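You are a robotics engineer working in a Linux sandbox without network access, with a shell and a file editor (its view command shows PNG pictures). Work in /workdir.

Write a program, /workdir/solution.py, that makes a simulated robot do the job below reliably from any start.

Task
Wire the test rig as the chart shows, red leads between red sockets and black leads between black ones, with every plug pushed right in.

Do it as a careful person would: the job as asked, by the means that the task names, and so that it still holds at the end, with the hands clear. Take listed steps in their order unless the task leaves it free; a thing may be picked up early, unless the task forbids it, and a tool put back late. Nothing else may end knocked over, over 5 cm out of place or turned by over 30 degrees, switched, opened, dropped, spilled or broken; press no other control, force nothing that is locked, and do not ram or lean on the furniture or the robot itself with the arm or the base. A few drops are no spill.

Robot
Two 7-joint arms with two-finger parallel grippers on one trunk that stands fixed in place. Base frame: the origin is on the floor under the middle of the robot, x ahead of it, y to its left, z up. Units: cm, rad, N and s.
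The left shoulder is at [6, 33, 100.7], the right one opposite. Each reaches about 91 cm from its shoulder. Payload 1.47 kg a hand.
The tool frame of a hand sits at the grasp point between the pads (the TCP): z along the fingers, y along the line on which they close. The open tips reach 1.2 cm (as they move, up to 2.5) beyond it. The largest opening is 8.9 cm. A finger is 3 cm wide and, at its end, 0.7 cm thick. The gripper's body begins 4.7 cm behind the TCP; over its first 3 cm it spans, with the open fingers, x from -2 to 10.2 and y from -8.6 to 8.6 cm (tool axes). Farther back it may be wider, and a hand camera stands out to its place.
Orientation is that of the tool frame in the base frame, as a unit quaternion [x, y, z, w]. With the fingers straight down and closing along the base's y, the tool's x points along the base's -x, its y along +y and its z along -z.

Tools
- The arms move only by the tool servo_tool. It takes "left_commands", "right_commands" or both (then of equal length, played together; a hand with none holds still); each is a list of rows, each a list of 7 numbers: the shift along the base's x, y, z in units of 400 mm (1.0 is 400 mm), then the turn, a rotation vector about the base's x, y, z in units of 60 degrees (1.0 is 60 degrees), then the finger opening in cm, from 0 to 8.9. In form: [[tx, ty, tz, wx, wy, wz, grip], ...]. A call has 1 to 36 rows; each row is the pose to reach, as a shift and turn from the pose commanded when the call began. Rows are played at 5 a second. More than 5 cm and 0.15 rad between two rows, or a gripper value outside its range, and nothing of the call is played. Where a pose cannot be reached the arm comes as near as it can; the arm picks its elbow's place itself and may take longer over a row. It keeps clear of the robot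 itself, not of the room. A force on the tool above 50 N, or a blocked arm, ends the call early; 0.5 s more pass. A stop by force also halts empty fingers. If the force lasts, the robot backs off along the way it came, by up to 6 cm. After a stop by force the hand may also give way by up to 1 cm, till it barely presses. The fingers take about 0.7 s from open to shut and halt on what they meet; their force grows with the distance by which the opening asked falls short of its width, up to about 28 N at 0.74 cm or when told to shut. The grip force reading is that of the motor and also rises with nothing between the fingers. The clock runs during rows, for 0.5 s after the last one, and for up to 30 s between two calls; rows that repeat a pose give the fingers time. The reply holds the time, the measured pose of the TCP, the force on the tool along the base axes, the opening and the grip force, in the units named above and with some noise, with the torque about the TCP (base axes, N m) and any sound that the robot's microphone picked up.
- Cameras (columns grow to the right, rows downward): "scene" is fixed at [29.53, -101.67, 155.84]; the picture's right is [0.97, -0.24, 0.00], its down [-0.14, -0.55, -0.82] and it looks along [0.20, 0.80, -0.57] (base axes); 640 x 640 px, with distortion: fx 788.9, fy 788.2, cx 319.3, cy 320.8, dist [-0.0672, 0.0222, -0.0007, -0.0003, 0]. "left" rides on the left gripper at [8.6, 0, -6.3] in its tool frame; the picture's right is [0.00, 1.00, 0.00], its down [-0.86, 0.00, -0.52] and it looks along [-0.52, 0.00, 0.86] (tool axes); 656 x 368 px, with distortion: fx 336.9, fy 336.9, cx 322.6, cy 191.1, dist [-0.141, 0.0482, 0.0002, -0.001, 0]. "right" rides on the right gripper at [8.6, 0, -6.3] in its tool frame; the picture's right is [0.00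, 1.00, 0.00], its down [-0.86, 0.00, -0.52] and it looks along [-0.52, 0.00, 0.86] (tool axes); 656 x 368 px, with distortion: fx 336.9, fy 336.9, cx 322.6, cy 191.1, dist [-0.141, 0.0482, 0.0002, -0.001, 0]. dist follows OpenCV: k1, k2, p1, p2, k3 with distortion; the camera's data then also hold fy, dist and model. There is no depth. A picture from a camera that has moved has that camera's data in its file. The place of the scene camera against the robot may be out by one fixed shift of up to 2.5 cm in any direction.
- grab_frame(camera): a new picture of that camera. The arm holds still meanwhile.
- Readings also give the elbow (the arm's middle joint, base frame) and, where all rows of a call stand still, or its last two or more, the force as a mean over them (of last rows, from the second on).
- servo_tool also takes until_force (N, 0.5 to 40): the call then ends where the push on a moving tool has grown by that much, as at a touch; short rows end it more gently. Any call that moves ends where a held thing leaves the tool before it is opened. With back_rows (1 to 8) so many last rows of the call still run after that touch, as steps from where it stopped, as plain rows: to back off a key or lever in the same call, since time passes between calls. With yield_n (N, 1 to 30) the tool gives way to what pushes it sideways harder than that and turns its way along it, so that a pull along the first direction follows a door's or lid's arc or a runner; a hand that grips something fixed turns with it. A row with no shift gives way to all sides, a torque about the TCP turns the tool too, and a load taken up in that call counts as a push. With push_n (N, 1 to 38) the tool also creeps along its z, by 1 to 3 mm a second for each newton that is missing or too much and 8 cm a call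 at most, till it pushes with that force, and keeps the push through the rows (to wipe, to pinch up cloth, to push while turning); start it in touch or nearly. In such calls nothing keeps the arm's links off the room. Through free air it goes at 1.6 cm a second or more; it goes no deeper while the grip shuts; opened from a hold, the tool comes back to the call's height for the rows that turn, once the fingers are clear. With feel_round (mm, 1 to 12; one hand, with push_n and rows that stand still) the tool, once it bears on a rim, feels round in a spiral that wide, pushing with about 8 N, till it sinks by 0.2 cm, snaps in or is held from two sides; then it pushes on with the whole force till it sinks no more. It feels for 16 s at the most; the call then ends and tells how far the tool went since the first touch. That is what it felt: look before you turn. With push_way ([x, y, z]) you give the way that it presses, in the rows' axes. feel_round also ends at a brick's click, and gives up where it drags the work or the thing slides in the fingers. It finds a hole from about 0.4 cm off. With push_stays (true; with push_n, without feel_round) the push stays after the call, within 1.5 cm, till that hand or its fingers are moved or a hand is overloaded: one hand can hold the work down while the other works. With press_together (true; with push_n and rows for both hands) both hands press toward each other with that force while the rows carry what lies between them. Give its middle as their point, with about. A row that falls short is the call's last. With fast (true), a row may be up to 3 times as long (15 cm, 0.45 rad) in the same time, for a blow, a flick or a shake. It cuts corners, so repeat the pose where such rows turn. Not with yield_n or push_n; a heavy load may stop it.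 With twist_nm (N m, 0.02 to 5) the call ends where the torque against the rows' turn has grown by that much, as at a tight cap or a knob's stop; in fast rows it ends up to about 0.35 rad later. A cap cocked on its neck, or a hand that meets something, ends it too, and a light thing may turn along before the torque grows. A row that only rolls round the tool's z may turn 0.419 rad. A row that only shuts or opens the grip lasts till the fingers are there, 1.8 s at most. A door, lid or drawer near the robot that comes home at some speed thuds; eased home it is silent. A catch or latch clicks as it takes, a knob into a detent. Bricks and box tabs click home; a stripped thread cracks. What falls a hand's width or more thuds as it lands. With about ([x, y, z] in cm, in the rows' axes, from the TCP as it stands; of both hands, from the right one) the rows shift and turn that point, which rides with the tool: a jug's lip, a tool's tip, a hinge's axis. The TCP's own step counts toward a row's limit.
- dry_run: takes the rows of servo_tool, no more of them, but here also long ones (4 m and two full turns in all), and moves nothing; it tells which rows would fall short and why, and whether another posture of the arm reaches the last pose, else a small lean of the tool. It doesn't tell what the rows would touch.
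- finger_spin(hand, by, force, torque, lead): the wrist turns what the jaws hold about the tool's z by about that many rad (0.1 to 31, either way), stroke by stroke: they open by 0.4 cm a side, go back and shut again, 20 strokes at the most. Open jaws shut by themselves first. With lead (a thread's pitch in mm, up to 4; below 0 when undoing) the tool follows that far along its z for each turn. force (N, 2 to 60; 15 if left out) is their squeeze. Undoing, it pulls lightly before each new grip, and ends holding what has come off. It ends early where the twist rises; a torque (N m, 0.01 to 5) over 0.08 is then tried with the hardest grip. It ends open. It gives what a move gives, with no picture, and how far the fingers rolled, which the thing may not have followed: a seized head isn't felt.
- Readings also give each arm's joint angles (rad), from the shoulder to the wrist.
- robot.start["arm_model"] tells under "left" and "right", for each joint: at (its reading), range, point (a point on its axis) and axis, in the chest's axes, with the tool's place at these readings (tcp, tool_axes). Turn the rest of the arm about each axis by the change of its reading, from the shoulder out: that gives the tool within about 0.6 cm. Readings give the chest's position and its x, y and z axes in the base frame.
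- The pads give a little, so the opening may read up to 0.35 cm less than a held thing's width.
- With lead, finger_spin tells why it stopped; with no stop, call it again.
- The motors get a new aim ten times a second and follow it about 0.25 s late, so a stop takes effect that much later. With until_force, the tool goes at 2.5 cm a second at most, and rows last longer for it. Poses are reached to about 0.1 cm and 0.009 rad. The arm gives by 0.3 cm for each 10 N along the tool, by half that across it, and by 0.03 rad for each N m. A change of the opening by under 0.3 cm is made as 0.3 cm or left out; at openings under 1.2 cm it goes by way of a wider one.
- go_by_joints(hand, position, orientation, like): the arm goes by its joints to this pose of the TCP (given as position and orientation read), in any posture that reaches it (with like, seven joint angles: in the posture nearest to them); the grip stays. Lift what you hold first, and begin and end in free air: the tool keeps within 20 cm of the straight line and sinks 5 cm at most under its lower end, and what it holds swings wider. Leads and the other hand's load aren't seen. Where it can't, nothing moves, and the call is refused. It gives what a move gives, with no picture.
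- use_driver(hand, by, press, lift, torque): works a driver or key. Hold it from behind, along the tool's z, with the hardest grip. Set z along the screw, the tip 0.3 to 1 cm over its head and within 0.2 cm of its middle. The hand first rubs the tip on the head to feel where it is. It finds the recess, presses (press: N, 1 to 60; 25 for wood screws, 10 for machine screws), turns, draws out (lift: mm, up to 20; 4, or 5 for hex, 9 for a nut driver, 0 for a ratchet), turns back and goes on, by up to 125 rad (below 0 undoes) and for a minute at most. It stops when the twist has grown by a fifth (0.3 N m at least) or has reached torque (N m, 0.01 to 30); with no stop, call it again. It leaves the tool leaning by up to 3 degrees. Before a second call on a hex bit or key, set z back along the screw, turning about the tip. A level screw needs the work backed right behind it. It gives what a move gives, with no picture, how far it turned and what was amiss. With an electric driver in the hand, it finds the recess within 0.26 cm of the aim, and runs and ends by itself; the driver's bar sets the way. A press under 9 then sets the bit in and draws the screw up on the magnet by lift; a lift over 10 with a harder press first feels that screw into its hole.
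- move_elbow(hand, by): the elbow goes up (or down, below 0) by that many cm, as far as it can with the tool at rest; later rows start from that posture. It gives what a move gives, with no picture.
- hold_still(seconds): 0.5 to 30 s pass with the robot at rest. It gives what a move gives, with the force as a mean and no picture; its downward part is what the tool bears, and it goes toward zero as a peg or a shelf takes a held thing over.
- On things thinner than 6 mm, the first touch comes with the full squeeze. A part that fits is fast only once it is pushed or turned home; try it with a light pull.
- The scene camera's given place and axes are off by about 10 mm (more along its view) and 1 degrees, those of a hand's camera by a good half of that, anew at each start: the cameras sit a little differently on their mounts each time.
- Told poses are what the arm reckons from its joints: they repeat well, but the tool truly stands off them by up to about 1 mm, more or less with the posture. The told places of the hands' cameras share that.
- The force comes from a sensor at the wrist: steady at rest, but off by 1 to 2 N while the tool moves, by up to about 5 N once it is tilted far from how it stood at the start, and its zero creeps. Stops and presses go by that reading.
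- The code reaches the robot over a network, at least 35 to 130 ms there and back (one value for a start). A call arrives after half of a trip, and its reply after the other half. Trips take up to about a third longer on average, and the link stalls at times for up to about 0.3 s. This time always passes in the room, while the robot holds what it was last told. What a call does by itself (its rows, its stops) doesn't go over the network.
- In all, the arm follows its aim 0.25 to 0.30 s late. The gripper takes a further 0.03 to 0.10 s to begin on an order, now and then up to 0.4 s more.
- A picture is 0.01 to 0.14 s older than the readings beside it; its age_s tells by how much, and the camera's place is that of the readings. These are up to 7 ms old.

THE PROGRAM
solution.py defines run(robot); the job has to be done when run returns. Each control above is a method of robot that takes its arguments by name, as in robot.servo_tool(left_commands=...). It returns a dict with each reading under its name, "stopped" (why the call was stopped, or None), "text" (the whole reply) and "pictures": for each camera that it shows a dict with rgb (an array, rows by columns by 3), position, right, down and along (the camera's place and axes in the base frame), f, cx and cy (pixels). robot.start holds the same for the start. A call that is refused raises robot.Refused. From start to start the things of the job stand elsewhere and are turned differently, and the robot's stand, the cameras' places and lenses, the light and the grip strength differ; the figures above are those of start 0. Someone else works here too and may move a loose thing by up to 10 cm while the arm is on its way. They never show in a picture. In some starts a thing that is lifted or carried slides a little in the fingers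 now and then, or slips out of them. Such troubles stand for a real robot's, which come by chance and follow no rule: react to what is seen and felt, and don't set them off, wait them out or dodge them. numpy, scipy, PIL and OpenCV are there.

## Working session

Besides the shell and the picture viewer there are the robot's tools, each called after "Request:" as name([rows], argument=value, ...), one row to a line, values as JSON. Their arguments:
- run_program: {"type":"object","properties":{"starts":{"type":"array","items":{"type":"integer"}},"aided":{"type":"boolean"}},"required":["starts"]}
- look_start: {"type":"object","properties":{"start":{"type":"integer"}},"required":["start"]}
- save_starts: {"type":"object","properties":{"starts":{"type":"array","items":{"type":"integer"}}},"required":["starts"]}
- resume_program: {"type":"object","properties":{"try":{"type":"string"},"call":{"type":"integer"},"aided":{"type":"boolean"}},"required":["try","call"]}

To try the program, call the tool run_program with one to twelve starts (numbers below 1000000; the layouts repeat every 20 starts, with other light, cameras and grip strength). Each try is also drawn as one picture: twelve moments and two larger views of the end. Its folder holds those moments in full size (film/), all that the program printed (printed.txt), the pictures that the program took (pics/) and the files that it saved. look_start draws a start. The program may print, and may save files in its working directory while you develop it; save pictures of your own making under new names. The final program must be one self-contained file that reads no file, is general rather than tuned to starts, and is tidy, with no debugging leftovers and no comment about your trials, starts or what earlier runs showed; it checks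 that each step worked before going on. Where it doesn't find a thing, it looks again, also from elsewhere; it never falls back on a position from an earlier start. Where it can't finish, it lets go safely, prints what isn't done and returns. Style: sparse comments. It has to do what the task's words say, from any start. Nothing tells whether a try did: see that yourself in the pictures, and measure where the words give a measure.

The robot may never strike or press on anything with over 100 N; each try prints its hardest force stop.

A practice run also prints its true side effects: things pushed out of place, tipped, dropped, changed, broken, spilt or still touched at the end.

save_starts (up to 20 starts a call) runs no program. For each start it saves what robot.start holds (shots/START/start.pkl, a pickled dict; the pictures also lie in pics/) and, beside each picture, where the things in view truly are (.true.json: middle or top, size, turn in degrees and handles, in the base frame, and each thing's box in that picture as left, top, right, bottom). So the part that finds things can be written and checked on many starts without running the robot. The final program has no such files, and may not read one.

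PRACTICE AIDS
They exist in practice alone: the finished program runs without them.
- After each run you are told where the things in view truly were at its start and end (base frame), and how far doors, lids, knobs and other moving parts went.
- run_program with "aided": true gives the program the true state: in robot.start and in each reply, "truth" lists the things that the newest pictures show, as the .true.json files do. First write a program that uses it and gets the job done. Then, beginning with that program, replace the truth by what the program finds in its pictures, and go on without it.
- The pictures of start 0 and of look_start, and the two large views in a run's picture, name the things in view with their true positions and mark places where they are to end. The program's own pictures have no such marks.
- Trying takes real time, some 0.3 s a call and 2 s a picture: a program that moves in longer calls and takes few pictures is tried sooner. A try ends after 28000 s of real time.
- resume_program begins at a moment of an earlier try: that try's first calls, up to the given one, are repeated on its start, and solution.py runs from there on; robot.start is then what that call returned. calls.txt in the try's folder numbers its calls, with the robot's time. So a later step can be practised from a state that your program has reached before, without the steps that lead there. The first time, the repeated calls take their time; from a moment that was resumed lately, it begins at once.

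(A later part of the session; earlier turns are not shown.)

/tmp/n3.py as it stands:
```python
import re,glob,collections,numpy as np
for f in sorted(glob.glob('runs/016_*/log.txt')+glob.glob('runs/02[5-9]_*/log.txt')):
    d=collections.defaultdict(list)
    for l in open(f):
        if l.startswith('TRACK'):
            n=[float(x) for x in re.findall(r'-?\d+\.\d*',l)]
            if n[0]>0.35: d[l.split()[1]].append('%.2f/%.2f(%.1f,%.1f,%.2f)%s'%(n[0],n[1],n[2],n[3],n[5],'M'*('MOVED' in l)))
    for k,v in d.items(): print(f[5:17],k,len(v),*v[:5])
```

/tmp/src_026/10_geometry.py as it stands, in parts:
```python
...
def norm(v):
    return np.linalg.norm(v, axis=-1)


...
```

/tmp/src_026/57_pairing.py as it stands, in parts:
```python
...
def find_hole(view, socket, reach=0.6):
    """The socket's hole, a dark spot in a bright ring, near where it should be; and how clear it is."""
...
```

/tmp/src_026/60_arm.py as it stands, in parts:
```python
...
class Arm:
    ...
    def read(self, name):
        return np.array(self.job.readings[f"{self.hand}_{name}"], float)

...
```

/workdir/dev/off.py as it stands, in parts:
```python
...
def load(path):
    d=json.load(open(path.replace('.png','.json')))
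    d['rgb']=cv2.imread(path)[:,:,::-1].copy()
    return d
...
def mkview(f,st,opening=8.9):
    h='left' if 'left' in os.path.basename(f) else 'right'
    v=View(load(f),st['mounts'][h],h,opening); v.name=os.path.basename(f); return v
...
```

```bash
cd /workdir && cat src/10_geometry.py src/30_camera.py src/40_sockets.py dev/devwrap.py; cat dev/off.py dev/tr.sh dev/build.sh
```

```text
import itertools
from collections import namedtuple

import cv2
import numpy as np
from scipy import ndimage
from scipy.optimize import least_squares
from scipy.spatial import cKDTree
from scipy.spatial.transform import Rotation

HANDS = ("left", "right")
COLOURS = ("red", "black")
PORTS = ("OUT", "IN", "LOW", "HIGH", "WOOFER", "TWEETER")
CHART = (("OUT", "IN"), ("LOW", "WOOFER"), ("HIGH", "TWEETER"))
PARTNER = {**dict(CHART), **{b: a for a, b in CHART}}

BARREL_R, BARREL_L, PIN_R, PIN_L, SLEEVE_R, SLEEVE_L = 0.65, 2.8, 0.2, 1.6, 0.3, 1.1
SOCKET_R, PAIR_GAP = 0.9, 3.4
FINGER_TIP, FINGER_HALF, WIDE, RELEASE = 2.52, 1.5, 8.9, 1.9

AHEAD, LEFT, UP = np.eye(3)
CAMERA_PLACE = np.array([8.6, 0.0, -6.3])
CAMERA_AXES = np.array([[0.0, -0.8557, -0.5175], [1.0, 0.0, 0.0], [0.0, -0.5175, 0.8557]])


# ---------------------------------------------------------------- geometry

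def norm(v):
    return np.linalg.norm(v, axis=-1)


def unit(v):
    v = np.asarray(v, float)
    return v / np.maximum(norm(v), 1e-9)[..., None]


def heading(yaw):
    return np.array([np.cos(yaw), np.sin(yaw), 0.0])


def turn(rotvec):
    return Rotation.from_rotvec(rotvec).as_matrix()


def turn_between(R0, R1):
    """The rotation vector that takes R0 to R1."""
    M = R1 @ np.swapaxes(R0, -1, -2)
    sine = 0.5 * np.stack([M[..., 2, 1] - M[..., 1, 2], M[..., 0, 2] - M[..., 2, 0], M[..., 1, 0] - M[..., 0, 1]], -1)
    angle = np.arctan2(norm(sine), 0.5 * (np.trace(M, axis1=-2, axis2=-1) - 1))
    if np.any(angle > 3.1):
        return Rotation.from_matrix(M).as_rotvec()
    return sine / np.sinc(angle / np.pi)[..., None]


def frame(z, x):
    z = unit(z)
    x = unit(x - z * np.dot(x, z))
    return np.column_stack([x, np.cross(z, x), z])


def across(axis):
    """Two unit vectors square to each axis."""
    helper = np.where(np.abs(axis[..., 2:]) < 0.9, UP, AHEAD)
    u = unit(np.cross(axis, helper))
    return u, np.cross(axis, u)


def box_distance(points, low, high):
    d = np.maximum(np.asarray(low) - points, points - np.asarray(high))
    return norm(np.maximum(d, 0)) + np.minimum(d.max(-1), 0)


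def segment_distance(points, a, b):
    t = np.clip((points - a) @ (b - a) / max(np.dot(b - a, b - a), 1e-9), 0, 1)
    return norm(points - a - t[..., None] * (b - a))


def interpolate(poses, step=3.0, turn_step=0.1):
    """Evenly spaced poses along a chain of (position, rotation), without the first."""
    out = []
    for (p0, R0), (p1, R1) in zip(poses[:-1], poses[1:]):
        w = turn_between(R0, R1)
        n = int(max(1, np.ceil(norm(p1 - p0) / step), np.ceil(norm(w) / turn_step)))
        f = np.arange(1, n + 1)[:, None] / n
        out += zip(p0 + f * (p1 - p0), turn(f * w) @ R0)
    return out


# ---------------------------------------------------------------- pictures

class View:
    """One picture. `mount` is the camera's correction (shift, turn), shared by all its pictures."""

    def __init__(self, picture, mount, hand, opening):
        self.rgb = np.ascontiguousarray(picture["rgb"])
        self.told_p = np.array(picture["position"], float)
        self.told_R = frame(np.array(picture["along"], float), np.array(picture["right"], float))
        self.focal = np.array([picture["f"], picture.get("fy", picture["f"])], float)
        self.centre = np.array([picture["cx"], picture["cy"]], float)
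        self.dist = np.array(picture.get("dist", np.zeros(5)), float)
        self.mount, self.hand = mount, hand
        self.place(mount)
        self.free = 1 - self.finger_mask(opening).astype(np.float32)

    def finger_mask(self, opening):
        mask = np.zeros(self.rgb.shape[:2], np.uint8)
        tip = FINGER_TIP - 1.3 * (opening / WIDE) ** 3
        sections = ((tip + 0.15, 0.8), (tip - 0.6, 1.4), (tip - 5, 1.9))
        for side in (-1, 1):
            corners = np.array([[x, side * (opening / 2 + y), z] for x in (-1.65, 0, 1.65)
                                for z, thick in sections for y in (-0.15, thick)])
            uv = self.project((corners - CAMERA_PLACE) @ CAMERA_AXES @ self.told_R.T + self.told_p)[0]
            cv2.fillConvexPoly(mask, cv2.convexHull(uv[uv[:, 0] > -900].astype(np.int32)), 1)
        return mask

    def place(self, mount):
        self.p = self.told_p + self.told_R @ mount[:3]
        self.R = self.told_R @ turn(mount[3:])

    def project(self, points):
        """Pixels and depths; points out of the lens's field land far outside the picture."""
        c = (points - self.p) @ self.R
        depth = np.maximum(c[..., 2], 1e-3)
        x, y = c[..., 0] / depth, c[..., 1] / depth
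        r2 = x * x + y * y
        k1, k2, p1, p2, k3 = self.dist
        gain = 1 + r2 * (k1 + r2 * (k2 + r2 * k3))
        uv = np.stack([x * gain + 2 * p1 * x * y + p2 * (r2 + 2 * x * x),
                       y * gain + p1 * (r2 + 2 * y * y) + 2 * p2 * x * y], -1) * self.focal + self.centre
        return np.where((r2 < 2.5)[..., None], uv, -999.0), depth

    def rays(self, uv):
        K = np.array([[self.focal[0], 0, self.centre[0]], [0, self.focal[1], self.centre[1]], [0, 0, 1]])
        xy = cv2.undistortPointsIter(np.asarray(uv, float).reshape(-1, 1, 2), K, self.dist, None, None,
                                     (cv2.TERM_CRITERIA_COUNT, 20, 0)).reshape(-1, 2)
        return unit(np.c_[xy, np.ones(len(xy))] @ self.R.T)

    def at_height(self, uv, z):
        rays = self.rays(uv)
        return self.p + rays * ((z - self.p[2]) / rays[:, 2:])

    def inside(self, uv, border=2):
        h, w = self.rgb.shape[:2]
        return (uv > border).all(-1) & (uv[..., 0] < w - 1 - border) & (uv[..., 1] < h - 1 - border)

    def sample(self, image, points):
        return lookup(image, self.project(points)[0])


def lookup(image, uv):
    """Bilinear samples of an image; zero outside it."""
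    flat = uv.reshape(-1, 2).astype(np.float32)
    width = 1024
    padded = np.zeros((-(-max(len(flat), 1) // width) * width, 2), np.float32)
    padded[:len(flat)] = flat
    out = cv2.remap(image, padded.reshape(-1, width, 2), None, cv2.INTER_LINEAR)
    return out.reshape((-1,) + image.shape[2:])[:len(flat)].reshape(uv.shape[:-1] + image.shape[2:])


def level_grid(x0, x1, y0, y1, z, cell):
    x, y = np.meshgrid(np.arange(x0, x1, cell), np.arange(y0, y1, cell), indexing="ij")
    return np.stack([x, y, np.full(x.shape, float(z))], -1)


def triangulate(origins, rays):
    M = np.eye(3) - rays[:, :, None] * rays[:, None, :]
    return np.linalg.solve(M.sum(0) + 1e-9 * np.eye(3), (M @ origins[..., None]).sum(0)[:, 0])


def redness(rgb):
    return (rgb[..., 0] - np.maximum(rgb[..., 1], rgb[..., 2])) / (rgb[..., 0] + rgb[..., 1] + 12)


# ---------------------------------------------------------------- sockets

def fit_disc(view, guess, least=0.6):
    """The pixel at the middle of a socket's disc near `guess`, from its rim; None if unclear."""
    angles = np.linspace(0, 2 * np.pi, 48, endpoint=False)
    spokes = np.c_[np.cos(angles), np.sin(angles), 0 * angles]
    radii = np.arange(0.5, 1.42, 0.02)
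    green = np.ascontiguousarray(view.rgb[..., 1]).astype(np.float32)
    centre = np.array(guess, float)
    for _ in range(3):
        uv = view.project(centre + spokes[:, None] * radii[:, None])[0]
        profile = lookup(green, uv)
        slope = ndimage.gaussian_filter1d(profile, 3, axis=1, order=1, mode="nearest")
        peak = slope.argmax(1)
        weight = np.maximum(slope - 0.5 * slope.max(1, keepdims=True), 0)
        weight *= np.abs(np.arange(len(radii)) - peak[:, None]) < 8
        rim = (weight * radii).sum(1) / (weight.sum(1) + 1e-6)
        rows = np.arange(len(angles))
        inner, outer = profile[rows, np.maximum(peak - 9, 0)], profile[rows, np.minimum(peak + 9, len(radii) - 1)]
        good = view.inside(uv).all(1) & (outer > 1.35 * inner + 6) & (peak > 2) & (peak < len(radii) - 3)
        if good.mean() < least:
            return None
        xy = spokes[good, :2] * rim[good, None]
        fit = least_squares(lambda c: norm(xy - c[:2]) - c[2], [0, 0, SOCKET_R], loss="cauchy", f_scale=0.02)
        centre[:2] += fit.x[:2]
    if (np.abs(fit.fun) < 0.05).sum() < least * len(angles) or abs(fit.x[2] / SOCKET_R - 1) > 0.22:
        return None
    return view.project(centre)[0]


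def find_pairs(view, z):
    """Pixels of (red, black) socket pairs, for box tops near height z."""
    cell = 0.12
    grid = level_grid(view.p[0] - 30, view.p[0] + 50, view.p[1] - 45, view.p[1] + 45, z, cell)
    flat = view.sample(view.rgb, grid).astype(np.float32)
    r = np.hypot(*np.mgrid[-11:12, -11:12]) * cell
    pattern = np.clip((r - SOCKET_R) / 0.2 + 0.5, 0, 1).astype(np.float32)
    match = np.pad(cv2.matchTemplate(np.ascontiguousarray(flat[..., 1]), pattern, cv2.TM_CCOEFF_NORMED), 11)
    found = {colour: [] for colour in COLOURS}
    for i, j in np.argwhere((match > 0.7) & (match == ndimage.maximum_filter(match, 11))):
        patch = flat[i - 11:i + 12, j - 11:j + 12]
        if patch[..., 1].std() < 6:
            continue
        pixel = fit_disc(view, grid[i, j], 0.75)
        if pixel is not None:
            tint = redness(patch[(r > 0.5) & (r < 0.75)].mean(0)) - redness(patch[r > 1.1].mean(0))
            found["red" if tint > 0.17 else "black"].append((pixel, view.at_height(pixel, z)[0]))
    return [np.array([red[0], black[0]]) for red in found["red"] for black in found["black"]
            if abs(norm(red[1] - black[1]) / PAIR_GAP - 1) < 0.2 and unit(red[1] - black[1])[1] > 0.8]


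def match_pairs(views, z):
    """Socket pairs seen in at least two views, as (places, sightings), from left to right."""
    groups = []
    for view in views:
        if not hasattr(view, "pairs"):
            view.pairs = find_pairs(view, z)
        for pixels in view.pairs:
            middle = view.at_height(pixels, z).mean(0)
            group = next((g for g in groups if norm(g[0] - middle) < 4.2), None)
            if group is None:
                groups.append((middle, [(view, pixels)]))
            else:
                group[1].append((view, pixels))
    pairs = []
    for _, seen in groups:
        origins = np.array([view.p for view, _ in seen])
        if norm(origins - origins[0]).max() > 6:
            rays = np.array([view.rays(pixels) for view, pixels in seen])
            places = np.array([triangulate(origins, rays[:, k]) for k in range(2)])
            if abs(places[:, 2].mean() - z) < 5 and abs(norm((places[0] - places[1])[:2]) - PAIR_GAP) < 0.45:
                pairs.append((places, seen))
    return sorted(pairs, key=lambda pair: -pair[0][0, 1])


def adjust(sockets, sightings, mounts):
    """Refine the sockets' places and the hand cameras' mounts together, in place."""
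    keys = list(sockets)
    views = list({id(view): view for view, _, _ in sightings}.values())
    seen = [[(keys.index(key), pixel) for v, key, pixel in sightings if v is view] for view in views]
    seen = [(np.array([k for k, _ in s]), np.array([pixel for _, pixel in s])) for s in seen]
    spread = np.tile([0.4, 0.4, 0.5, 0.01, 0.01, 0.01], 2)
    known = np.array([sockets[key] for key in keys])

    def residuals(x):
        places = x[12:].reshape(-1, 3)
        out = [x[:12] / spread * 0.03, (places - known).ravel() * 0.01, (places[::2, 2] - places[1::2, 2])]
        for view, (index, pixels) in zip(views, seen):
            view.place(x[:6] if view.hand == "left" else x[6:12])
            uv, depth = view.project(places[index])
            out.append(((uv - pixels) * depth[:, None] / view.focal).ravel())
        return np.concatenate(out)

    fit = least_squares(residuals, np.r_[mounts["left"], mounts["right"], known.ravel()],
                        loss="soft_l1", f_scale=0.08, x_scale="jac", max_nfev=40)
    mounts["left"][:], mounts["right"][:] = fit.x[:6], fit.x[6:12]
    sockets.update(zip(keys, fit.x[12:].reshape(-1, 3)))
    return float(np.sqrt(np.mean(residuals(fit.x)[12 + known.size:] ** 2)))



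# ---- development only
import time as _time, pickle as _pickle, sys as _sys, os as _os, glob as _glob
np.set_printoptions(precision=2, suppress=True, linewidth=220)
class _Log:
    def __init__(s, robot):
        s.r = robot; s.start = robot.start; s.Refused = robot.Refused; s.n = 0; s.t0 = _time.time()
    def __getattr__(s, name):
        f = getattr(s.r, name)
        def g(**k):
            try: r = f(**k)
            except s.Refused as e:
                print('  # refused', name, e); raise
            s.n += 1
            if name == 'grab_frame' and r.get('truth'): _Log.truths.append(r['truth'])
            if name == 'dry_run':
                print(f'  #{s.n} dry', r['text'][-230:] if 'short' in r['text'] else 'ok'); return r
            h = k.get('hand') or k.get('camera') or ('left' if 'left_commands' in k else 'right')
            if name == 'grab_frame':
                fs = sorted(_glob.glob('pics/*.png'))
                print(f'  #{s.n} look {h} {_os.path.basename(fs[-1]) if fs else ""}')
                _Log.pics += 1
            else:
                ex = {a: b for a, b in k.items() if not a.endswith('commands') and a not in ('hand', 'position', 'orientation', 'like', 'push_way')}
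                print(f"  #{s.n} {name[:5]} {h} n{len(k.get(h + '_commands', []))} {ex or ''} t{r['time']} real{_time.time() - s.t0:.0f} p{r[h + '_position']} F{r[h + '_contact_force']} w{r[h + '_gripper_width']} q{np.array(r[h + '_joint angles'])}",
                      ('dq %.2f' % np.abs(np.array(k['like']) - r[h + '_joint angles']).max()) if 'like' in k else '', (r['stopped'] or '')[:110],
                      [l for l in r['text'].split('\n') if ':' not in l or l.split(':')[0].startswith(('sound', 'heard', 'feel'))] or '')
            return r
        return g
_Log.pics = 0; _Log.truths = []; _Log.job = None
def _verdict(robot):
    if not _Log.truths: return ''
    _Log.truths.append(robot.grab_frame(camera='scene')['truth'])
    S = _Log.job.world.sockets; out = []; heights = {}
    def where(t):
        k = min(S, key=lambda k: norm(S[k][:2] - t['centre'][:2]))
        return k if norm(S[k][:2] - t['centre'][:2]) < 1.0 and t['tilt'] < 10 else None
    for T in _Log.truths[-14:]:
        for t in T:
            if 'plug' in t['name'] and where(t): heights[where(t)] = t['centre'][2] - {'OUT': 81.3, 'WOOFER': 82.8, 'TWEETER': 82.8}.get(where(t)[0], 80.8)
    T = _Log.truths[-1]
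    for i in range(0, 15, 3):
        a, b = where(T[i + 1]), where(T[i + 2])
        if not (a and b and PARTNER[a[0]] == b[0] and a[1] == b[1] == T[i]['name'].split()[0]): out.append(f'BAD {a} {b}')
    out += [f'HIGH {k} {v:.1f}' for k, v in heights.items() if v > 0.15]
    return f'verdict {out or "ok"} heights known {len(heights)}'
def _p(p): return 'None' if p is None else f'{p.colour[0]}{p.centre}{p.axis}{p.score:.2f}'
def _plan(p): return 'None' if p is None else f'{p.arm.hand} cost {p.cost:.2f} grasp {p.grasp.cost:.2f} {p.grasp.kind} retreat {p.grasp.retreat} axis {p.grasp.axis} centre {p.grasp.centre} open {p.grasp.opening}'
def _draw(v, plugs):
    im = v.rgb.copy()
    P = lambda x: np.clip(v.project(np.array(x))[0], -2000, 2000).round().astype(np.int32)
    for k, p in enumerate(plugs):
        if p.cord is not None:
            uv = P(p.cord); uv = uv[uv[:, 0] > -900]
            for q in uv: cv2.circle(im, tuple(q), 1, (0, 255, 255) if p.colour == 'red' else (0, 255, 0), -1)
        a = P([p.centre - p.axis * 1.35, p.centre + p.axis * 1.35, p.tip])
        if (a > -900).all():
            cv2.line(im, tuple(a[0]), tuple(a[1]), (255, 255, 255), 1); cv2.circle(im, tuple(a[2]), 3, (0, 0, 255), 1)
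    return im
_seen = [0]
def dev(what, *a):
    if what == 'survey':
        job = _Log.job = a[0]
        print('SURVEY', a[1:], job.world.bench, job.left.mount, job.right.mount)
        _pickle.dump(dict(sockets=dict(job.world.sockets), wall=job.world.wall, mounts={h: x.mount for h, x in job.arms.items()}), open('state.pkl', 'wb'))
    elif what == 'seen':
        job, views = a; _seen[0] += 1
        print('SEEN', _seen[0], 'views', len(views), 'bench %.2f' % job.world.bench)
        for L in job.leads.values():
            ends = L.open_ends() + L.loose
            for i, p in enumerate(ends):
                print('     ', i, p.port or '', _p(p), 'mate', ends.index(p.mate) if p.mate in ends else None, '%.1f' % p.surety, 'cord', None if p.cord is None else len(p.cord), 'gap %.1f' % job.world.rig_distance(p.centre), 'UNDER' if any(t.port is None for t in p.under) else '')
        ims = [_draw(v, job.plugs()) for v in views[-8:]]
        if len(ims) % 2: ims.append(ims[0] * 0)
        cv2.imwrite(f'seen{_seen[0]:02d}.jpg', np.vstack([np.hstack(ims[i:i + 2]) for i in range(0, len(ims), 2)])[:, :, ::-1])
        _pickle.dump(dict(leads={c: (L.loose, L.seated) for c, L in job.leads.items()} and {c: [dict(centre=p.centre, axis=p.axis, port=p.port, score=p.score, cord=p.cord, id=id(p), mate=id(p.mate)) for p in L.loose + list(L.seated.values())] for c, L in job.leads.items()},
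                          q={h: x.q for h, x in job.arms.items()}, parked={h: x.parked for h, x in job.arms.items()}, bench=job.world.bench, sockets=dict(job.world.sockets)), open(f'seen{_seen[0]:02d}.pkl', 'wb'))
    elif what == 'arch': print('ARCH', a[0].colour, a[0].port, [(e.port or _p(e), round(v[0], 2)) for e, v in a[2].items()], 'OK' if a[1] in a[2] else 'NOT FOLLOWED')
    elif what == 'near': print('NEAR', _p(a[0]), '->', _p(a[1]))
    elif what == 'plan': print('PLAN', a[1], _p(a[0]), _plan(a[2]))
    elif what == 'track':
        if a[1] > a[2] + 0.08: print('TRACK', list(a[0].local)[0][0], '%.2f %.2f' % a[1:3], a[3], '%.3f' % a[4], 'MOVED' if a[1] >= max(0.42, a[2] + 0.25) else '')
    elif what == 'option': print('   option %.2f' % a[0], a[2], _p(a[1]), _plan(a[3])[:60])
    elif what == 'shift': print('SHIFT', _p(a[0]), _plan(a[1]))
    elif what == 'pushed': print('PUSHED %.2f' % a[1], a[2])
    elif what == 'covered':
        if len(a[1]) >= 2 and max(a[1]) < 0.65: print('COVERED', a[0], np.array(a[1]))
    elif what == 'touch': print('TOUCH', bool(a[0]), np.array(a[1:]))
    else: print(what.upper(), *[np.round(x, 2) if isinstance(x, (float, np.ndarray)) else x for x in a])
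_run = run
def run(robot):
    out = _sys.stdout
    _sys.stdout = open('log.txt', 'w', buffering=1)
    try:
        _run(_Log(robot))
    finally:
        _sys.stdout = out
        L = open('log.txt').read().splitlines()
        print(_verdict(robot), 'pulls', sum(l.startswith('PULLED') for l in L), 'strokes', sum(l.startswith('STROKE') for l in L), 'leant', sum('leant' in l for l in L), 'troubles', sum(l.startswith(('OUT-', 'LOW-', 'HIGH-')) for l in L), *[l for l in L if l.startswith('Not done')])
import glob,pickle,time,json,sys,os
for f in sorted(glob.glob('/workdir/src/*.py')): exec(compile(open(f).read(),f,'exec'))
def dev(*a): pass
np.set_printoptions(precision=2,suppress=True,linewidth=200)
def load(path):
    d=json.load(open(path.replace('.png','.json')))
    d['rgb']=cv2.imread(path)[:,:,::-1].copy()
    return d
def loadrun(run):
    st=pickle.load(open(f'{run}/state.pkl','rb'))
    w=World(); w.wall=max(st.get('wall',0),st['sockets']['OUT','red'][1]+17)
    w.set_rig(st['sockets'],[mkview(f,st) for f in looks(run,1)] if os.path.exists(f'{run}/seen01.pkl') else [])
    return st,w
def mkview(f,st,opening=8.9):
    h='left' if 'left' in os.path.basename(f) else 'right'
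    v=View(load(f),st['mounts'][h],h,opening); v.name=os.path.basename(f); return v
def draw(v,plugs=(),paths=(),w=None):
    im=v.rgb.copy()
    P=lambda x:np.clip(v.project(np.array(x))[0],-2000,2000).round().astype(np.int32)
    for k,p in enumerate(paths):
        if p is not None and len(p):
            uv=P(p); uv=uv[uv[:,0]>-900]
            if len(uv): cv2.polylines(im,[uv],False,[(0,255,255),(0,255,0),(255,0,255),(255,255,0),(80,120,255),(255,160,0)][k%6],1)
    for p in plugs:
        a=P([p.centre-p.axis*1.35,p.centre+p.axis*1.35,p.tip])
        if (a>-900).all():
            cv2.line(im,tuple(a[0]),tuple(a[1]),(0,255,0),1); cv2.circle(im,tuple(a[2]),3,(0,0,255),1)
            cv2.putText(im,'%.2f'%p.score,tuple(a[2]+4),0,0.35,(255,255,255))
    if w:
        for m,ax,lo,hi in [(b.middle,b.axes,b.low,b.high) for b in w.units]:
            for z in (0,lo[2]):
                uv=P(m+np.array([[lo[0],lo[1],z],[hi[0],lo[1],z],[hi[0],hi[1],z],[lo[0],hi[1],z]])@ax.T)
                for q in uv: cv2.circle(im,tuple(q),2,(0,255,255),-1)
    cv2.putText(im,getattr(v,'name',''),(3,12),0,0.4,(255,255,0))
    return im
def save(ims,out,cols=2):
    ims=list(ims)
    while len(ims)%cols: ims.append(ims[0]*0)
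    cv2.imwrite(out,np.vstack([np.hstack(ims[i:i+cols]) for i in range(0,len(ims),cols)])[:,:,::-1])
def looks(run,n):
    """Picture files that fed SEEN n."""
    L=open(f'{run}/log.txt').read().splitlines()
    i=[k for k,l in enumerate(L) if l.startswith(f'SEEN {n} ')][0]
    c=int(L[i].split()[3])
    return [f'{run}/pics/'+l.split()[-1] for l in L[:i] if ' look ' in l][-min(c,8):]
class _Fake:
    class Refused(Exception): pass
    def __init__(s,S): s.start=pickle.load(open(f'/workdir/shots/{S%20}/start.pkl','rb'))
def setq(job,h,q):
    a=job.arms[h]; p,R=(x[0] for x in a.kin.forward(q)[:2])
    job.readings.update({f'{h}_joint angles':q,f'{h}_position':p,f'{h}_orientation':Rotation.from_matrix(R).as_quat()})
def offjob(run,n):
    """A job in the state of SEEN n of a run."""
    S=int(run.split('start')[-1]); job=Job(_Fake(S)); st,w=loadrun(run)
    job.world.__dict__.update(w.__dict__); w=job.world
    d=pickle.load(open(f'{run}/seen{n:02d}.pkl','rb'))
    if 'sockets' in d:
        w.wall=st['wall']
        for b in w.units:
            pl=np.array([d['sockets'][k] for k in b.local]); side=pl[0]-pl[-1]; b.put(pl.mean(0),np.arctan2(-side[0],side[1])); w.sockets.update(b.sockets())
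    for h in HANDS: setq(job,h,d['q'][h]); job.arms[h].parked=d['parked'][h]; job.arms[h].mount[:]=st['mounts'][h]
    for c,L in d['leads'].items():
        by={}
        for e in L:
            p=Plug(c,e['centre'],e['axis'],e['score']); job.leads[c].loose.append(p); by[e.get('id')]=p
            if e['port']: job.leads[c].seat(p,e['port'])
            p.cord=e['cord']
        for e in L:
            if 'id' in e: by[e['id']].mate=by.get(e['mate']); by[e['id']].surety=3
    w.arches=np.concatenate([np.zeros((0,3))]+[p.cord for p in job.plugs() if p.port and p.cord is not None])
    return job,st
def pp(p): return 'None' if p is None else f'{p.colour[0]}{p.centre}{p.axis}{p.score:.2f}'
def pg(g): return f'{g.kind} {g.cost:.2f} retreat {g.retreat} axis {g.axis} centre {g.centre} open {g.opening} trail {g.trail:.0f}'
def pplan(p): return 'None' if p is None else f'{p.arm.hand} cost {p.cost:.2f} {pg(p.grasp)}'
#!/bin/sh
# compact list of plans and troubles
awk '/^  #[0-9]/{n=$1; if ($0 ~ /leant/) printf " LEANT%s", n} /^PLAN/{printf "\n%s %s %s %s:", n, $2, substr($3,1,1), ($0 ~ /left cost/ ? "L":"R")} /^SHIFT/{printf "\n%s shift %s %s %s:", n, substr($2,1,1), ($0 ~ /left cost/ ? "L":"R"), ($0 ~ / cord /?"cord":($0 ~ / ends /?"ends":"barrel"))} /^PUSHED/{printf " %s%s", $2, ($3=="True"?"!":"")} /^PULLED/{printf " pull%s", $2} /^STROKE/{printf "~"} /^(OUT-|LOW-|HIGH-)/{sub(/^[^:]*: /,""); printf " [%s %s]", n, substr($0,1,52)} /^(The |Not done)/{printf " [%s]", $0} /^SEEN/{printf " s%s", $2} END{print ""}' runs/$1/log.txt
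#!/bin/sh
cd /workdir; cat src/*.py dev/devwrap.py > solution.py; python3 -m py_compile solution.py && echo built
```

```bash
cd /workdir && for s in 108 114 115; do echo == $s; sh dev/tr.sh 026_start$s | cut -c1-230; done
```

```text
== 108
 s1
#21 TWEETER r L: 1.66! s2
#55 HIGH r R: 1.83! s3
#86 shift b R ends: s4
#118 TWEETER b R: [#125 a plug is no longer where it was seen] s5
#136 WOOFER b R: 1.68! s6
#170 LOW b R: 1.79! s7
#207 WOOFER r R: 1.68! s8
#240 LOW r R: 1.29 1.80! pull0.9~~~ 1.85! s9
#300 shift b R cord: [#304 the fingers met something on their way to a plug] s10
#315 TWEETER b R: [#322 the fingers met something on their way to a plug] s11
#333 shift b R cord: [#337 the fingers met something on their way to a plug] s12
#349 TWEETER b L: [#358 the fingers met something on their way to a plug] s13
#369 IN r L: 1.73! s14
#403 OUT r L: 1.68! s15
#440 shift b L ends: [#452 the fingers closed to 0.0 cm, which is not the width] s16
#464 TWEETER b R: [#471 the fingers met something on their way to a plug] s17
#482 TWEETER b R: [#489 the fingers met something on their way to a plug] s18
#500 shift b L cord: s19 [#523 no free lead was found] s20
#531 TWEETER b L: [#539 the fingers met something on their way to a plug] s21
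#550 TWEETER b R: [#558 the fingers met something on their way to a plug] s22
#569 HIGH b R: [#576 the fingers met something on their way to a plug] s23
#587 shift b R cord: s24
#614 TWEETER b R: [#621 the fingers met something on their way to a plug] s25
#632 TWEETER b R: [#639 the fingers met something on their way to a plug] s26
#650 TWEETER b R: [#658 the fingers met something on their way to a plug] s27
#669 shift b R cord: s28
#692 IN b L: [#702 the fingers met something on their way to a plug] s29
#716 IN b L: [#724 the fingers met something on their way to a plug] s30
#736 IN b L: [#744 the fingers met something on their way to a plug] s31
#755 shift b L ends: s32
#786 IN b L: [#802 the arm has no way from a plug to its socket] s33
#813 IN b L: 1.69! s34
#845 shift b L cord: s35 [#868 the other end of a black lead was not found] s36 [#876 the other end of a black lead was not found] s37 [#884 the other end of a black lead was not found] s38
#892 shift b L barrel: [#900 a plug is no longer where it was seen] s39 [#912 the other end of a black lead was not found] s40
#921 shift b L cord: [#929 the fingers closed to 0.0 cm, which is not the width] s41 [#940 the other end of a black lead was not found] s42 [#948 the other end of a black lead was not found] s43 [#956 the other end of a black lead
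#964 shift b L barrel: [#971 a plug is no longer where it was seen] s45 [#982 the other end of a black lead was not found] s46 s47 s48 [Not done: the black lead from HIGH to TWEETER.] [Not done: the black lead from OUT to IN.]
== 114
 s1
#20 TWEETER r L: 1.90! s2
#54 HIGH r R: 1.82! s3
#86 shift b R ends: s4
#115 HIGH b R: 1.91! s5
#148 TWEETER b R: 1.81! s6
#179 WOOFER r R: 1.87! s7
#215 LOW r L: 1.85! s8
#248 WOOFER b L: 1.65 1.29! pull0.04 s9
#289 LOW b R: 1.77! s10
#324 IN r L: 1.82! s11
#362 OUT r L: 1.95! s12
#398 IN b L: 1.76! s13
#432 shift b L ends: s14
#463 OUT b L: 1.70! s15 s16 s17
== 115
 s1
#21 TWEETER r R: 1.63! s2
#55 HIGH r R: 1.66! s3
#86 HIGH b R: 1.71! s4
#119 shift b R cord: s5 [#142 no way was found to take a plug] s6
#150 shift b R cord: s7 [#172 no way was found to take a plug] s8 [#180 no way was found to take a plug] s9 [#189 no way was found to take a plug] s10 [#197 no way was found to take a plug] s11 [#205 no way was found to take a plu
#305 WOOFER b R: 1.26 1.29~~~~ 1.59! s24
#372 LOW b R: 1.58! s25
#404 LOW r R: 1.64! s26
#437 WOOFER r R: -0.17~~~~ 0.03~~~~ 0.58~~~~ 1.64 2.29~~~~ 2.24 1.33 [#592 a plug did not go home] s27
#603 WOOFER r R: 0.01~~~~ -0.26~~~~ 1.55 1.57~~~~ 1.71 1.77~~~~ 1.73 1.78 [#763 a plug did not go home] s28
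#774 WOOFER r R: 0.18~~~~ LEANT#825 0.28 LEANT#826 LEANT#829 LEANT#830~ LEANT#835 LEANT#836 LEANT#837~ LEANT#838 LEANT#839 LEANT#841 LEANT#842 LEANT#843~ LEANT#848 LEANT#849~ LEANT#850 1.54 2.23~~~~ 1.96 1.58~~~~ 1.64 1.76 [#941 a
#952 WOOFER r R: -0.12~~~~ -0.15~~~~ -0.13~~~~ 0.21~~~~ -0.08 [#1094 a plug did not go home] s30
#1105 WOOFER r R: 1.62! s31
#1139 IN r R: 1.67! s32
#1172 OUT r L: 1.91! s33
#1208 IN b L: [#1225 the arm has no way from a plug to its socket] s34
#1239 IN b R: 1.77! [The red plug is no longer in WOOFER.] s35 [#1277 the other end of a red lead was not found] s36
#1285 WOOFER r L: 1.97! s37
#1318 OUT b L: 1.80! s38 s39 s40 [Not done: the black lead from HIGH to TWEETER.]
```

```bash
cd /workdir && for s in 101 102 105 107 109 113 117 118 119; do echo == $s; sh dev/tr.sh 026_start$s | cut -c1-200 | grep -v -E '^#[0-9]+ [A-Z]+ [rb] [LR]: 1\.[0-9]+! s[0-9]+( s[0-9]+)*$'; done
```

```text
== 101
 s1
#21 TWEETER r L: 2.01! s2
#55 HIGH r R: 2.09! s3
#119 HIGH b R: 2.05! s5
#152 WOOFER r R: 1.73 1.43~~~~ 1.74! s6
#216 LOW r R: 2.00! s7
#285 LOW b R: 2.12! s9
#319 IN r L: 2.09! s10
#356 shift r L ends: [#368 the fingers closed to 0.0 cm, which is not the width] s11
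#381 OUT r L: [#390 the fingers met something on their way to a plug] s12
#402 OUT r L: [#411 the fingers met something on their way to a plug] s13 [#426 the other end of a red lead was not found] s14 [#434 the other end of a red lead was not found] s15
#442 shift r L cord: s16
#466 OUT r L: 1.39 1.78! pull0.87~~~~ 1.30 2.06 [#527 the fingers missed a plug that stands in its socket] s17
#539 OUT r L: 1.90 1.62! pull0.31~~~~ 1.83! s18
#602 IN b L: [#618 the arm has no way from a plug to its socket] s19
#630 IN b R: [#648 the arm has no way from a plug to its socket] s20
#696 OUT b L: 1.33 1.81! pull1.29~~~~ 2.02! s22 s23 s24
== 102
 s1
#21 TWEETER r R: 2.06! s2
#85 shift b R ends: s4
#112 TWEETER b R: 2.07! s5
#242 shift r R ends: s9
#270 WOOFER r R: 2.01! s10
#373 shift r L ends: s13
== 105
 s1
#231 HIGH b R: [#247 the arm has no way from a plug to its socket] s8
#291 TWEETER b R: [#315 a plug could not be carried to its socket (stopped i] s10
#361 IN r L: [#377 the arm has no way from a plug to its socket] s12
#453 shift b L barrel: s15
#518 shift b L ends: s17
#554 OUT b L: [#572 the arm has no way from a plug to its socket] s18
== 107
 s1
#160 shift r R ends: s6
#188 HIGH b R: 1.61! s7 [#225 the other end of a black lead was not found] s8
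#233 shift b R cord: s9
#292 WOOFER r R: [#300 the fingers met something on their way to a plug] s11
#311 WOOFER r R: [#318 the fingers met something on their way to a plug] s12
#329 shift r R ends: s13
#355 shift r R ends: s14
#383 WOOFER r R: [#390 the fingers met something on their way to a plug] s15
#401 WOOFER r R: [#408 the fingers met something on their way to a plug] s16
#419 shift r R ends: s17
#512 shift r L barrel: s20
#544 IN r L: 2.07! s21
#618 shift b L ends: s23
#645 shift b L ends: s24
#677 IN b R: 1.45 1.57~~~~ 1.72! s25
== 109
 s1
#192 shift b R ends: [#201 a plug is no longer where it was seen] s7
#215 shift b R ends: [#227 the fingers closed to 0.0 cm, which is not the width] s8
#238 shift b R ends: [#250 the fingers closed to 0.0 cm, which is not the width] s9
#262 shift b R ends: [#269 the fingers met something on their way to a plug] s10
#280 shift b R cord: s11
#303 TWEETER b R: 1.12 1.71! pull1.25~~~~ 1.83! s12
#405 OUT r R: 0.02~~~~ 1.72! s14
#533 shift b L ends: [#535 the arm found no way to a plug] s17
#544 shift b L ends: s18
== 113
 s1
#92 WOOFER r R: 1.78 1.29~~~~ 1.71! s4
#192 WOOFER b L: 1.18 1.95~~~ 1.52 1.33~~~ 1.67! s6
#322 HIGH b R: 1.84! s8 [#355 the other end of a black lead was not found] s9
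#397 shift r L barrel: s11
#428 IN r L: 2.01! s12
#466 shift r L ends: s13
#531 shift b L ends: [#532 the arm found no way to a plug] s15
== 117
 s1
#121 shift b R ends: s5
#184 WOOFER r R: 1.48 1.35~~~~ 0.74 1.73! pull0.26~~~~ 1.86! s7
#353 shift r L ends: s10
#450 shift b L ends: s13
#511 shift b L ends: [#512 the arm found no way to a plug] s15
#555 shift b L barrel: s17
#582 OUT b L: 0.88 1.91! pull0.82~~~~ [#644 a plug did not go home] [The red plug is no longer in OUT.] s18 [#658 the other end of a red lead was not found] s19 [#666 the other end of a red lead was n
#674 shift r L cord: s21
#699 OUT r L: [#709 the fingers closed to 0.3 cm, which is not the width] s22
#720 OUT r L: [#739 a plug could not be carried to its socket (stopped i] s23
#750 OUT r L: [#768 a plug could not be carried to its socket (stopped i] s24
#815 shift b L ends: s26
#843 OUT b R: [#852 a plug is no longer where it was seen] s27
#863 shift b L cord: s28
== 118
 s1
#368 OUT b L: [#384 the arm has no way from a plug to its socket] s12
== 119
 s1
#56 HIGH r R: 2.08! s3
#121 LOW r R: 1.19 1.98~~~~ 2.46! s5
#189 HIGH b R: 2.00! s6
#257 shift b R ends: s8
#388 OUT r R: 2.06! s12
#423 shift b L ends: [#424 the arm found no way to a plug] s13
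#433 shift b L ends: s14
```

```bash
cd /workdir && export OMP_NUM_THREADS=1 OPENBLAS_NUM_THREADS=1 && cat > /tmp/n4.py <<'E'
import glob,re,numpy as np
rows=[]
for f in sorted(glob.glob('runs/02[456]_start*/log.txt')):
    for l in open(f):
        if l.startswith('HELD'):
            a=re.findall(r'\[([^\]]*)\]',l); off=np.array(a[3].split(),float); plain=float(l.split()[-1]); ax=np.array(a[1].split(),float)
            rows.append((np.hypot(*off[:2]),plain,ax[2],f))
r=np.array([x[:3] for x in rows])
print(len(r))
for lo,hi in ((0,.5),(.5,.65),(.65,.75),(.75,.85),(.85,1),(1,1.3),(1.3,9)):
    m=(r[:,1]>=lo)&(r[:,1]<hi); print(lo,hi,m.sum(),np.percentile(r[m,0],[50,90,99,100]).round(2) if m.any() else '')
print('lean',np.percentile(r[:,2],[0,1,5,50,95,99,100]))
for x in rows:
    if x[1]>0.75 and x[0]>0.25: print('%.2f %.2f %.2f'%x[:3],x[3])
E
python3 /tmp/n4.py | head -40; python3 /tmp/n3.py | tail -30
```

```text
264
0 0.5 109 [0.   0.57 0.84 0.85]
0.5 0.65 8 [0.18 0.61 0.62 0.62]
0.65 0.75 12 [0.14 0.58 0.62 0.62]
0.75 0.85 8 [0.08 0.17 0.19 0.19]
0.85 1 45 [0.12 0.24 0.6  0.62]
1 1.3 81 [0.14 0.27 0.37 0.54]
1.3 9 1 [0.32 0.32 0.32 0.32]
lean [-0.25   -0.0374  0.07    0.18    0.484   0.73    0.91  ]
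0.26 1.21 0.17 runs/025_start104/log.txt
0.26 1.12 0.10 runs/025_start104/log.txt
0.27 1.06 0.17 runs/025_start104/log.txt
0.33 1.20 0.08 runs/025_start104/log.txt
0.28 1.10 0.18 runs/025_start104/log.txt
0.32 1.35 -0.03 runs/025_start104/log.txt
0.30 1.12 -0.00 runs/025_start104/log.txt
0.27 1.12 0.18 runs/025_start104/log.txt
0.30 1.08 0.16 runs/026_start101/log.txt
0.30 0.98 0.12 runs/026_start101/log.txt
0.26 1.00 0.15 runs/026_start101/log.txt
0.32 1.05 0.14 runs/026_start101/log.txt
0.30 1.01 0.15 runs/026_start101/log.txt
0.62 0.94 0.45 runs/026_start115/log.txt
0.54 1.10 -0.24 runs/026_start115/log.txt
0.56 0.98 -0.03 runs/026_start115/log.txt
0.58 0.88 0.50 runs/026_start115/log.txt
0.25 0.91 0.19 runs/026_start117/log.txt
016_start100 OUT 3 0.41/0.27(-0.1,-0.3,0.00) 0.50/0.24(-0.3,-0.3,-0.01)M 0.77/0.40(0.3,0.3,0.01)M
016_start110 OUT 1 0.56/0.37(-0.3,-0.3,-0.01)
016_start112 IN 2 0.83/0.64(-0.3,0.0,-0.02) 0.80/0.53(-0.3,0.1,-0.03)M
026_start101 OUT 1 0.62/0.52(0.0,0.3,0.02)
026_start115 WOOFER 14 0.69/0.52(-0.5,-0.1,0.02) 0.73/0.59(-0.3,-0.3,0.02) 0.65/0.51(-0.5,-0.3,0.02) 0.65/0.47(-0.5,-0.1,0.02) 0.73/0.58(-0.5,-0.1,0.02)
026_start119 OUT 1 0.56/0.43(-0.1,-0.3,0.01)
```

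```bash
cd /workdir && export OMP_NUM_THREADS=1 OPENBLAS_NUM_THREADS=1 && cat > /tmp/n5.py <<'E'
exec(open('/workdir/dev/off.py').read())
import re
n=0
for run in sorted(glob.glob('runs/026_start*')):
    st=pickle.load(open(f'{run}/state.pkl','rb')); S=st['sockets']; seen=0
    for l in open(f'{run}/log.txt'):
        if l.startswith('SEEN'): S=pickle.load(open(f'{run}/seen{int(l.split()[1]):02d}.pkl','rb'))['sockets']
        if ' look ' in l: pic=l.split()[-1]
        if l.startswith('PLAN'): key=(l.split()[1],{'r':'red','b':'black'}[l.split()[2][0]])
        if l.startswith('HELD'):
            v=mkview(f'{run}/pics/{pic}',st,1.3); a=find_hole(v,S[key],0.6); b=find_hole(v,S[key],0.95); n+=1
            if b[1]>0.6 and norm(a[0]-b[0])>0.06: print(run[-3:],pic,key,(a[0]-S[key])[:2],'%.2f'%a[1],(b[0]-S[key])[:2],'%.2f'%b[1])
print(n)
E
python3 /tmp/n5.py
```

```text
215
```

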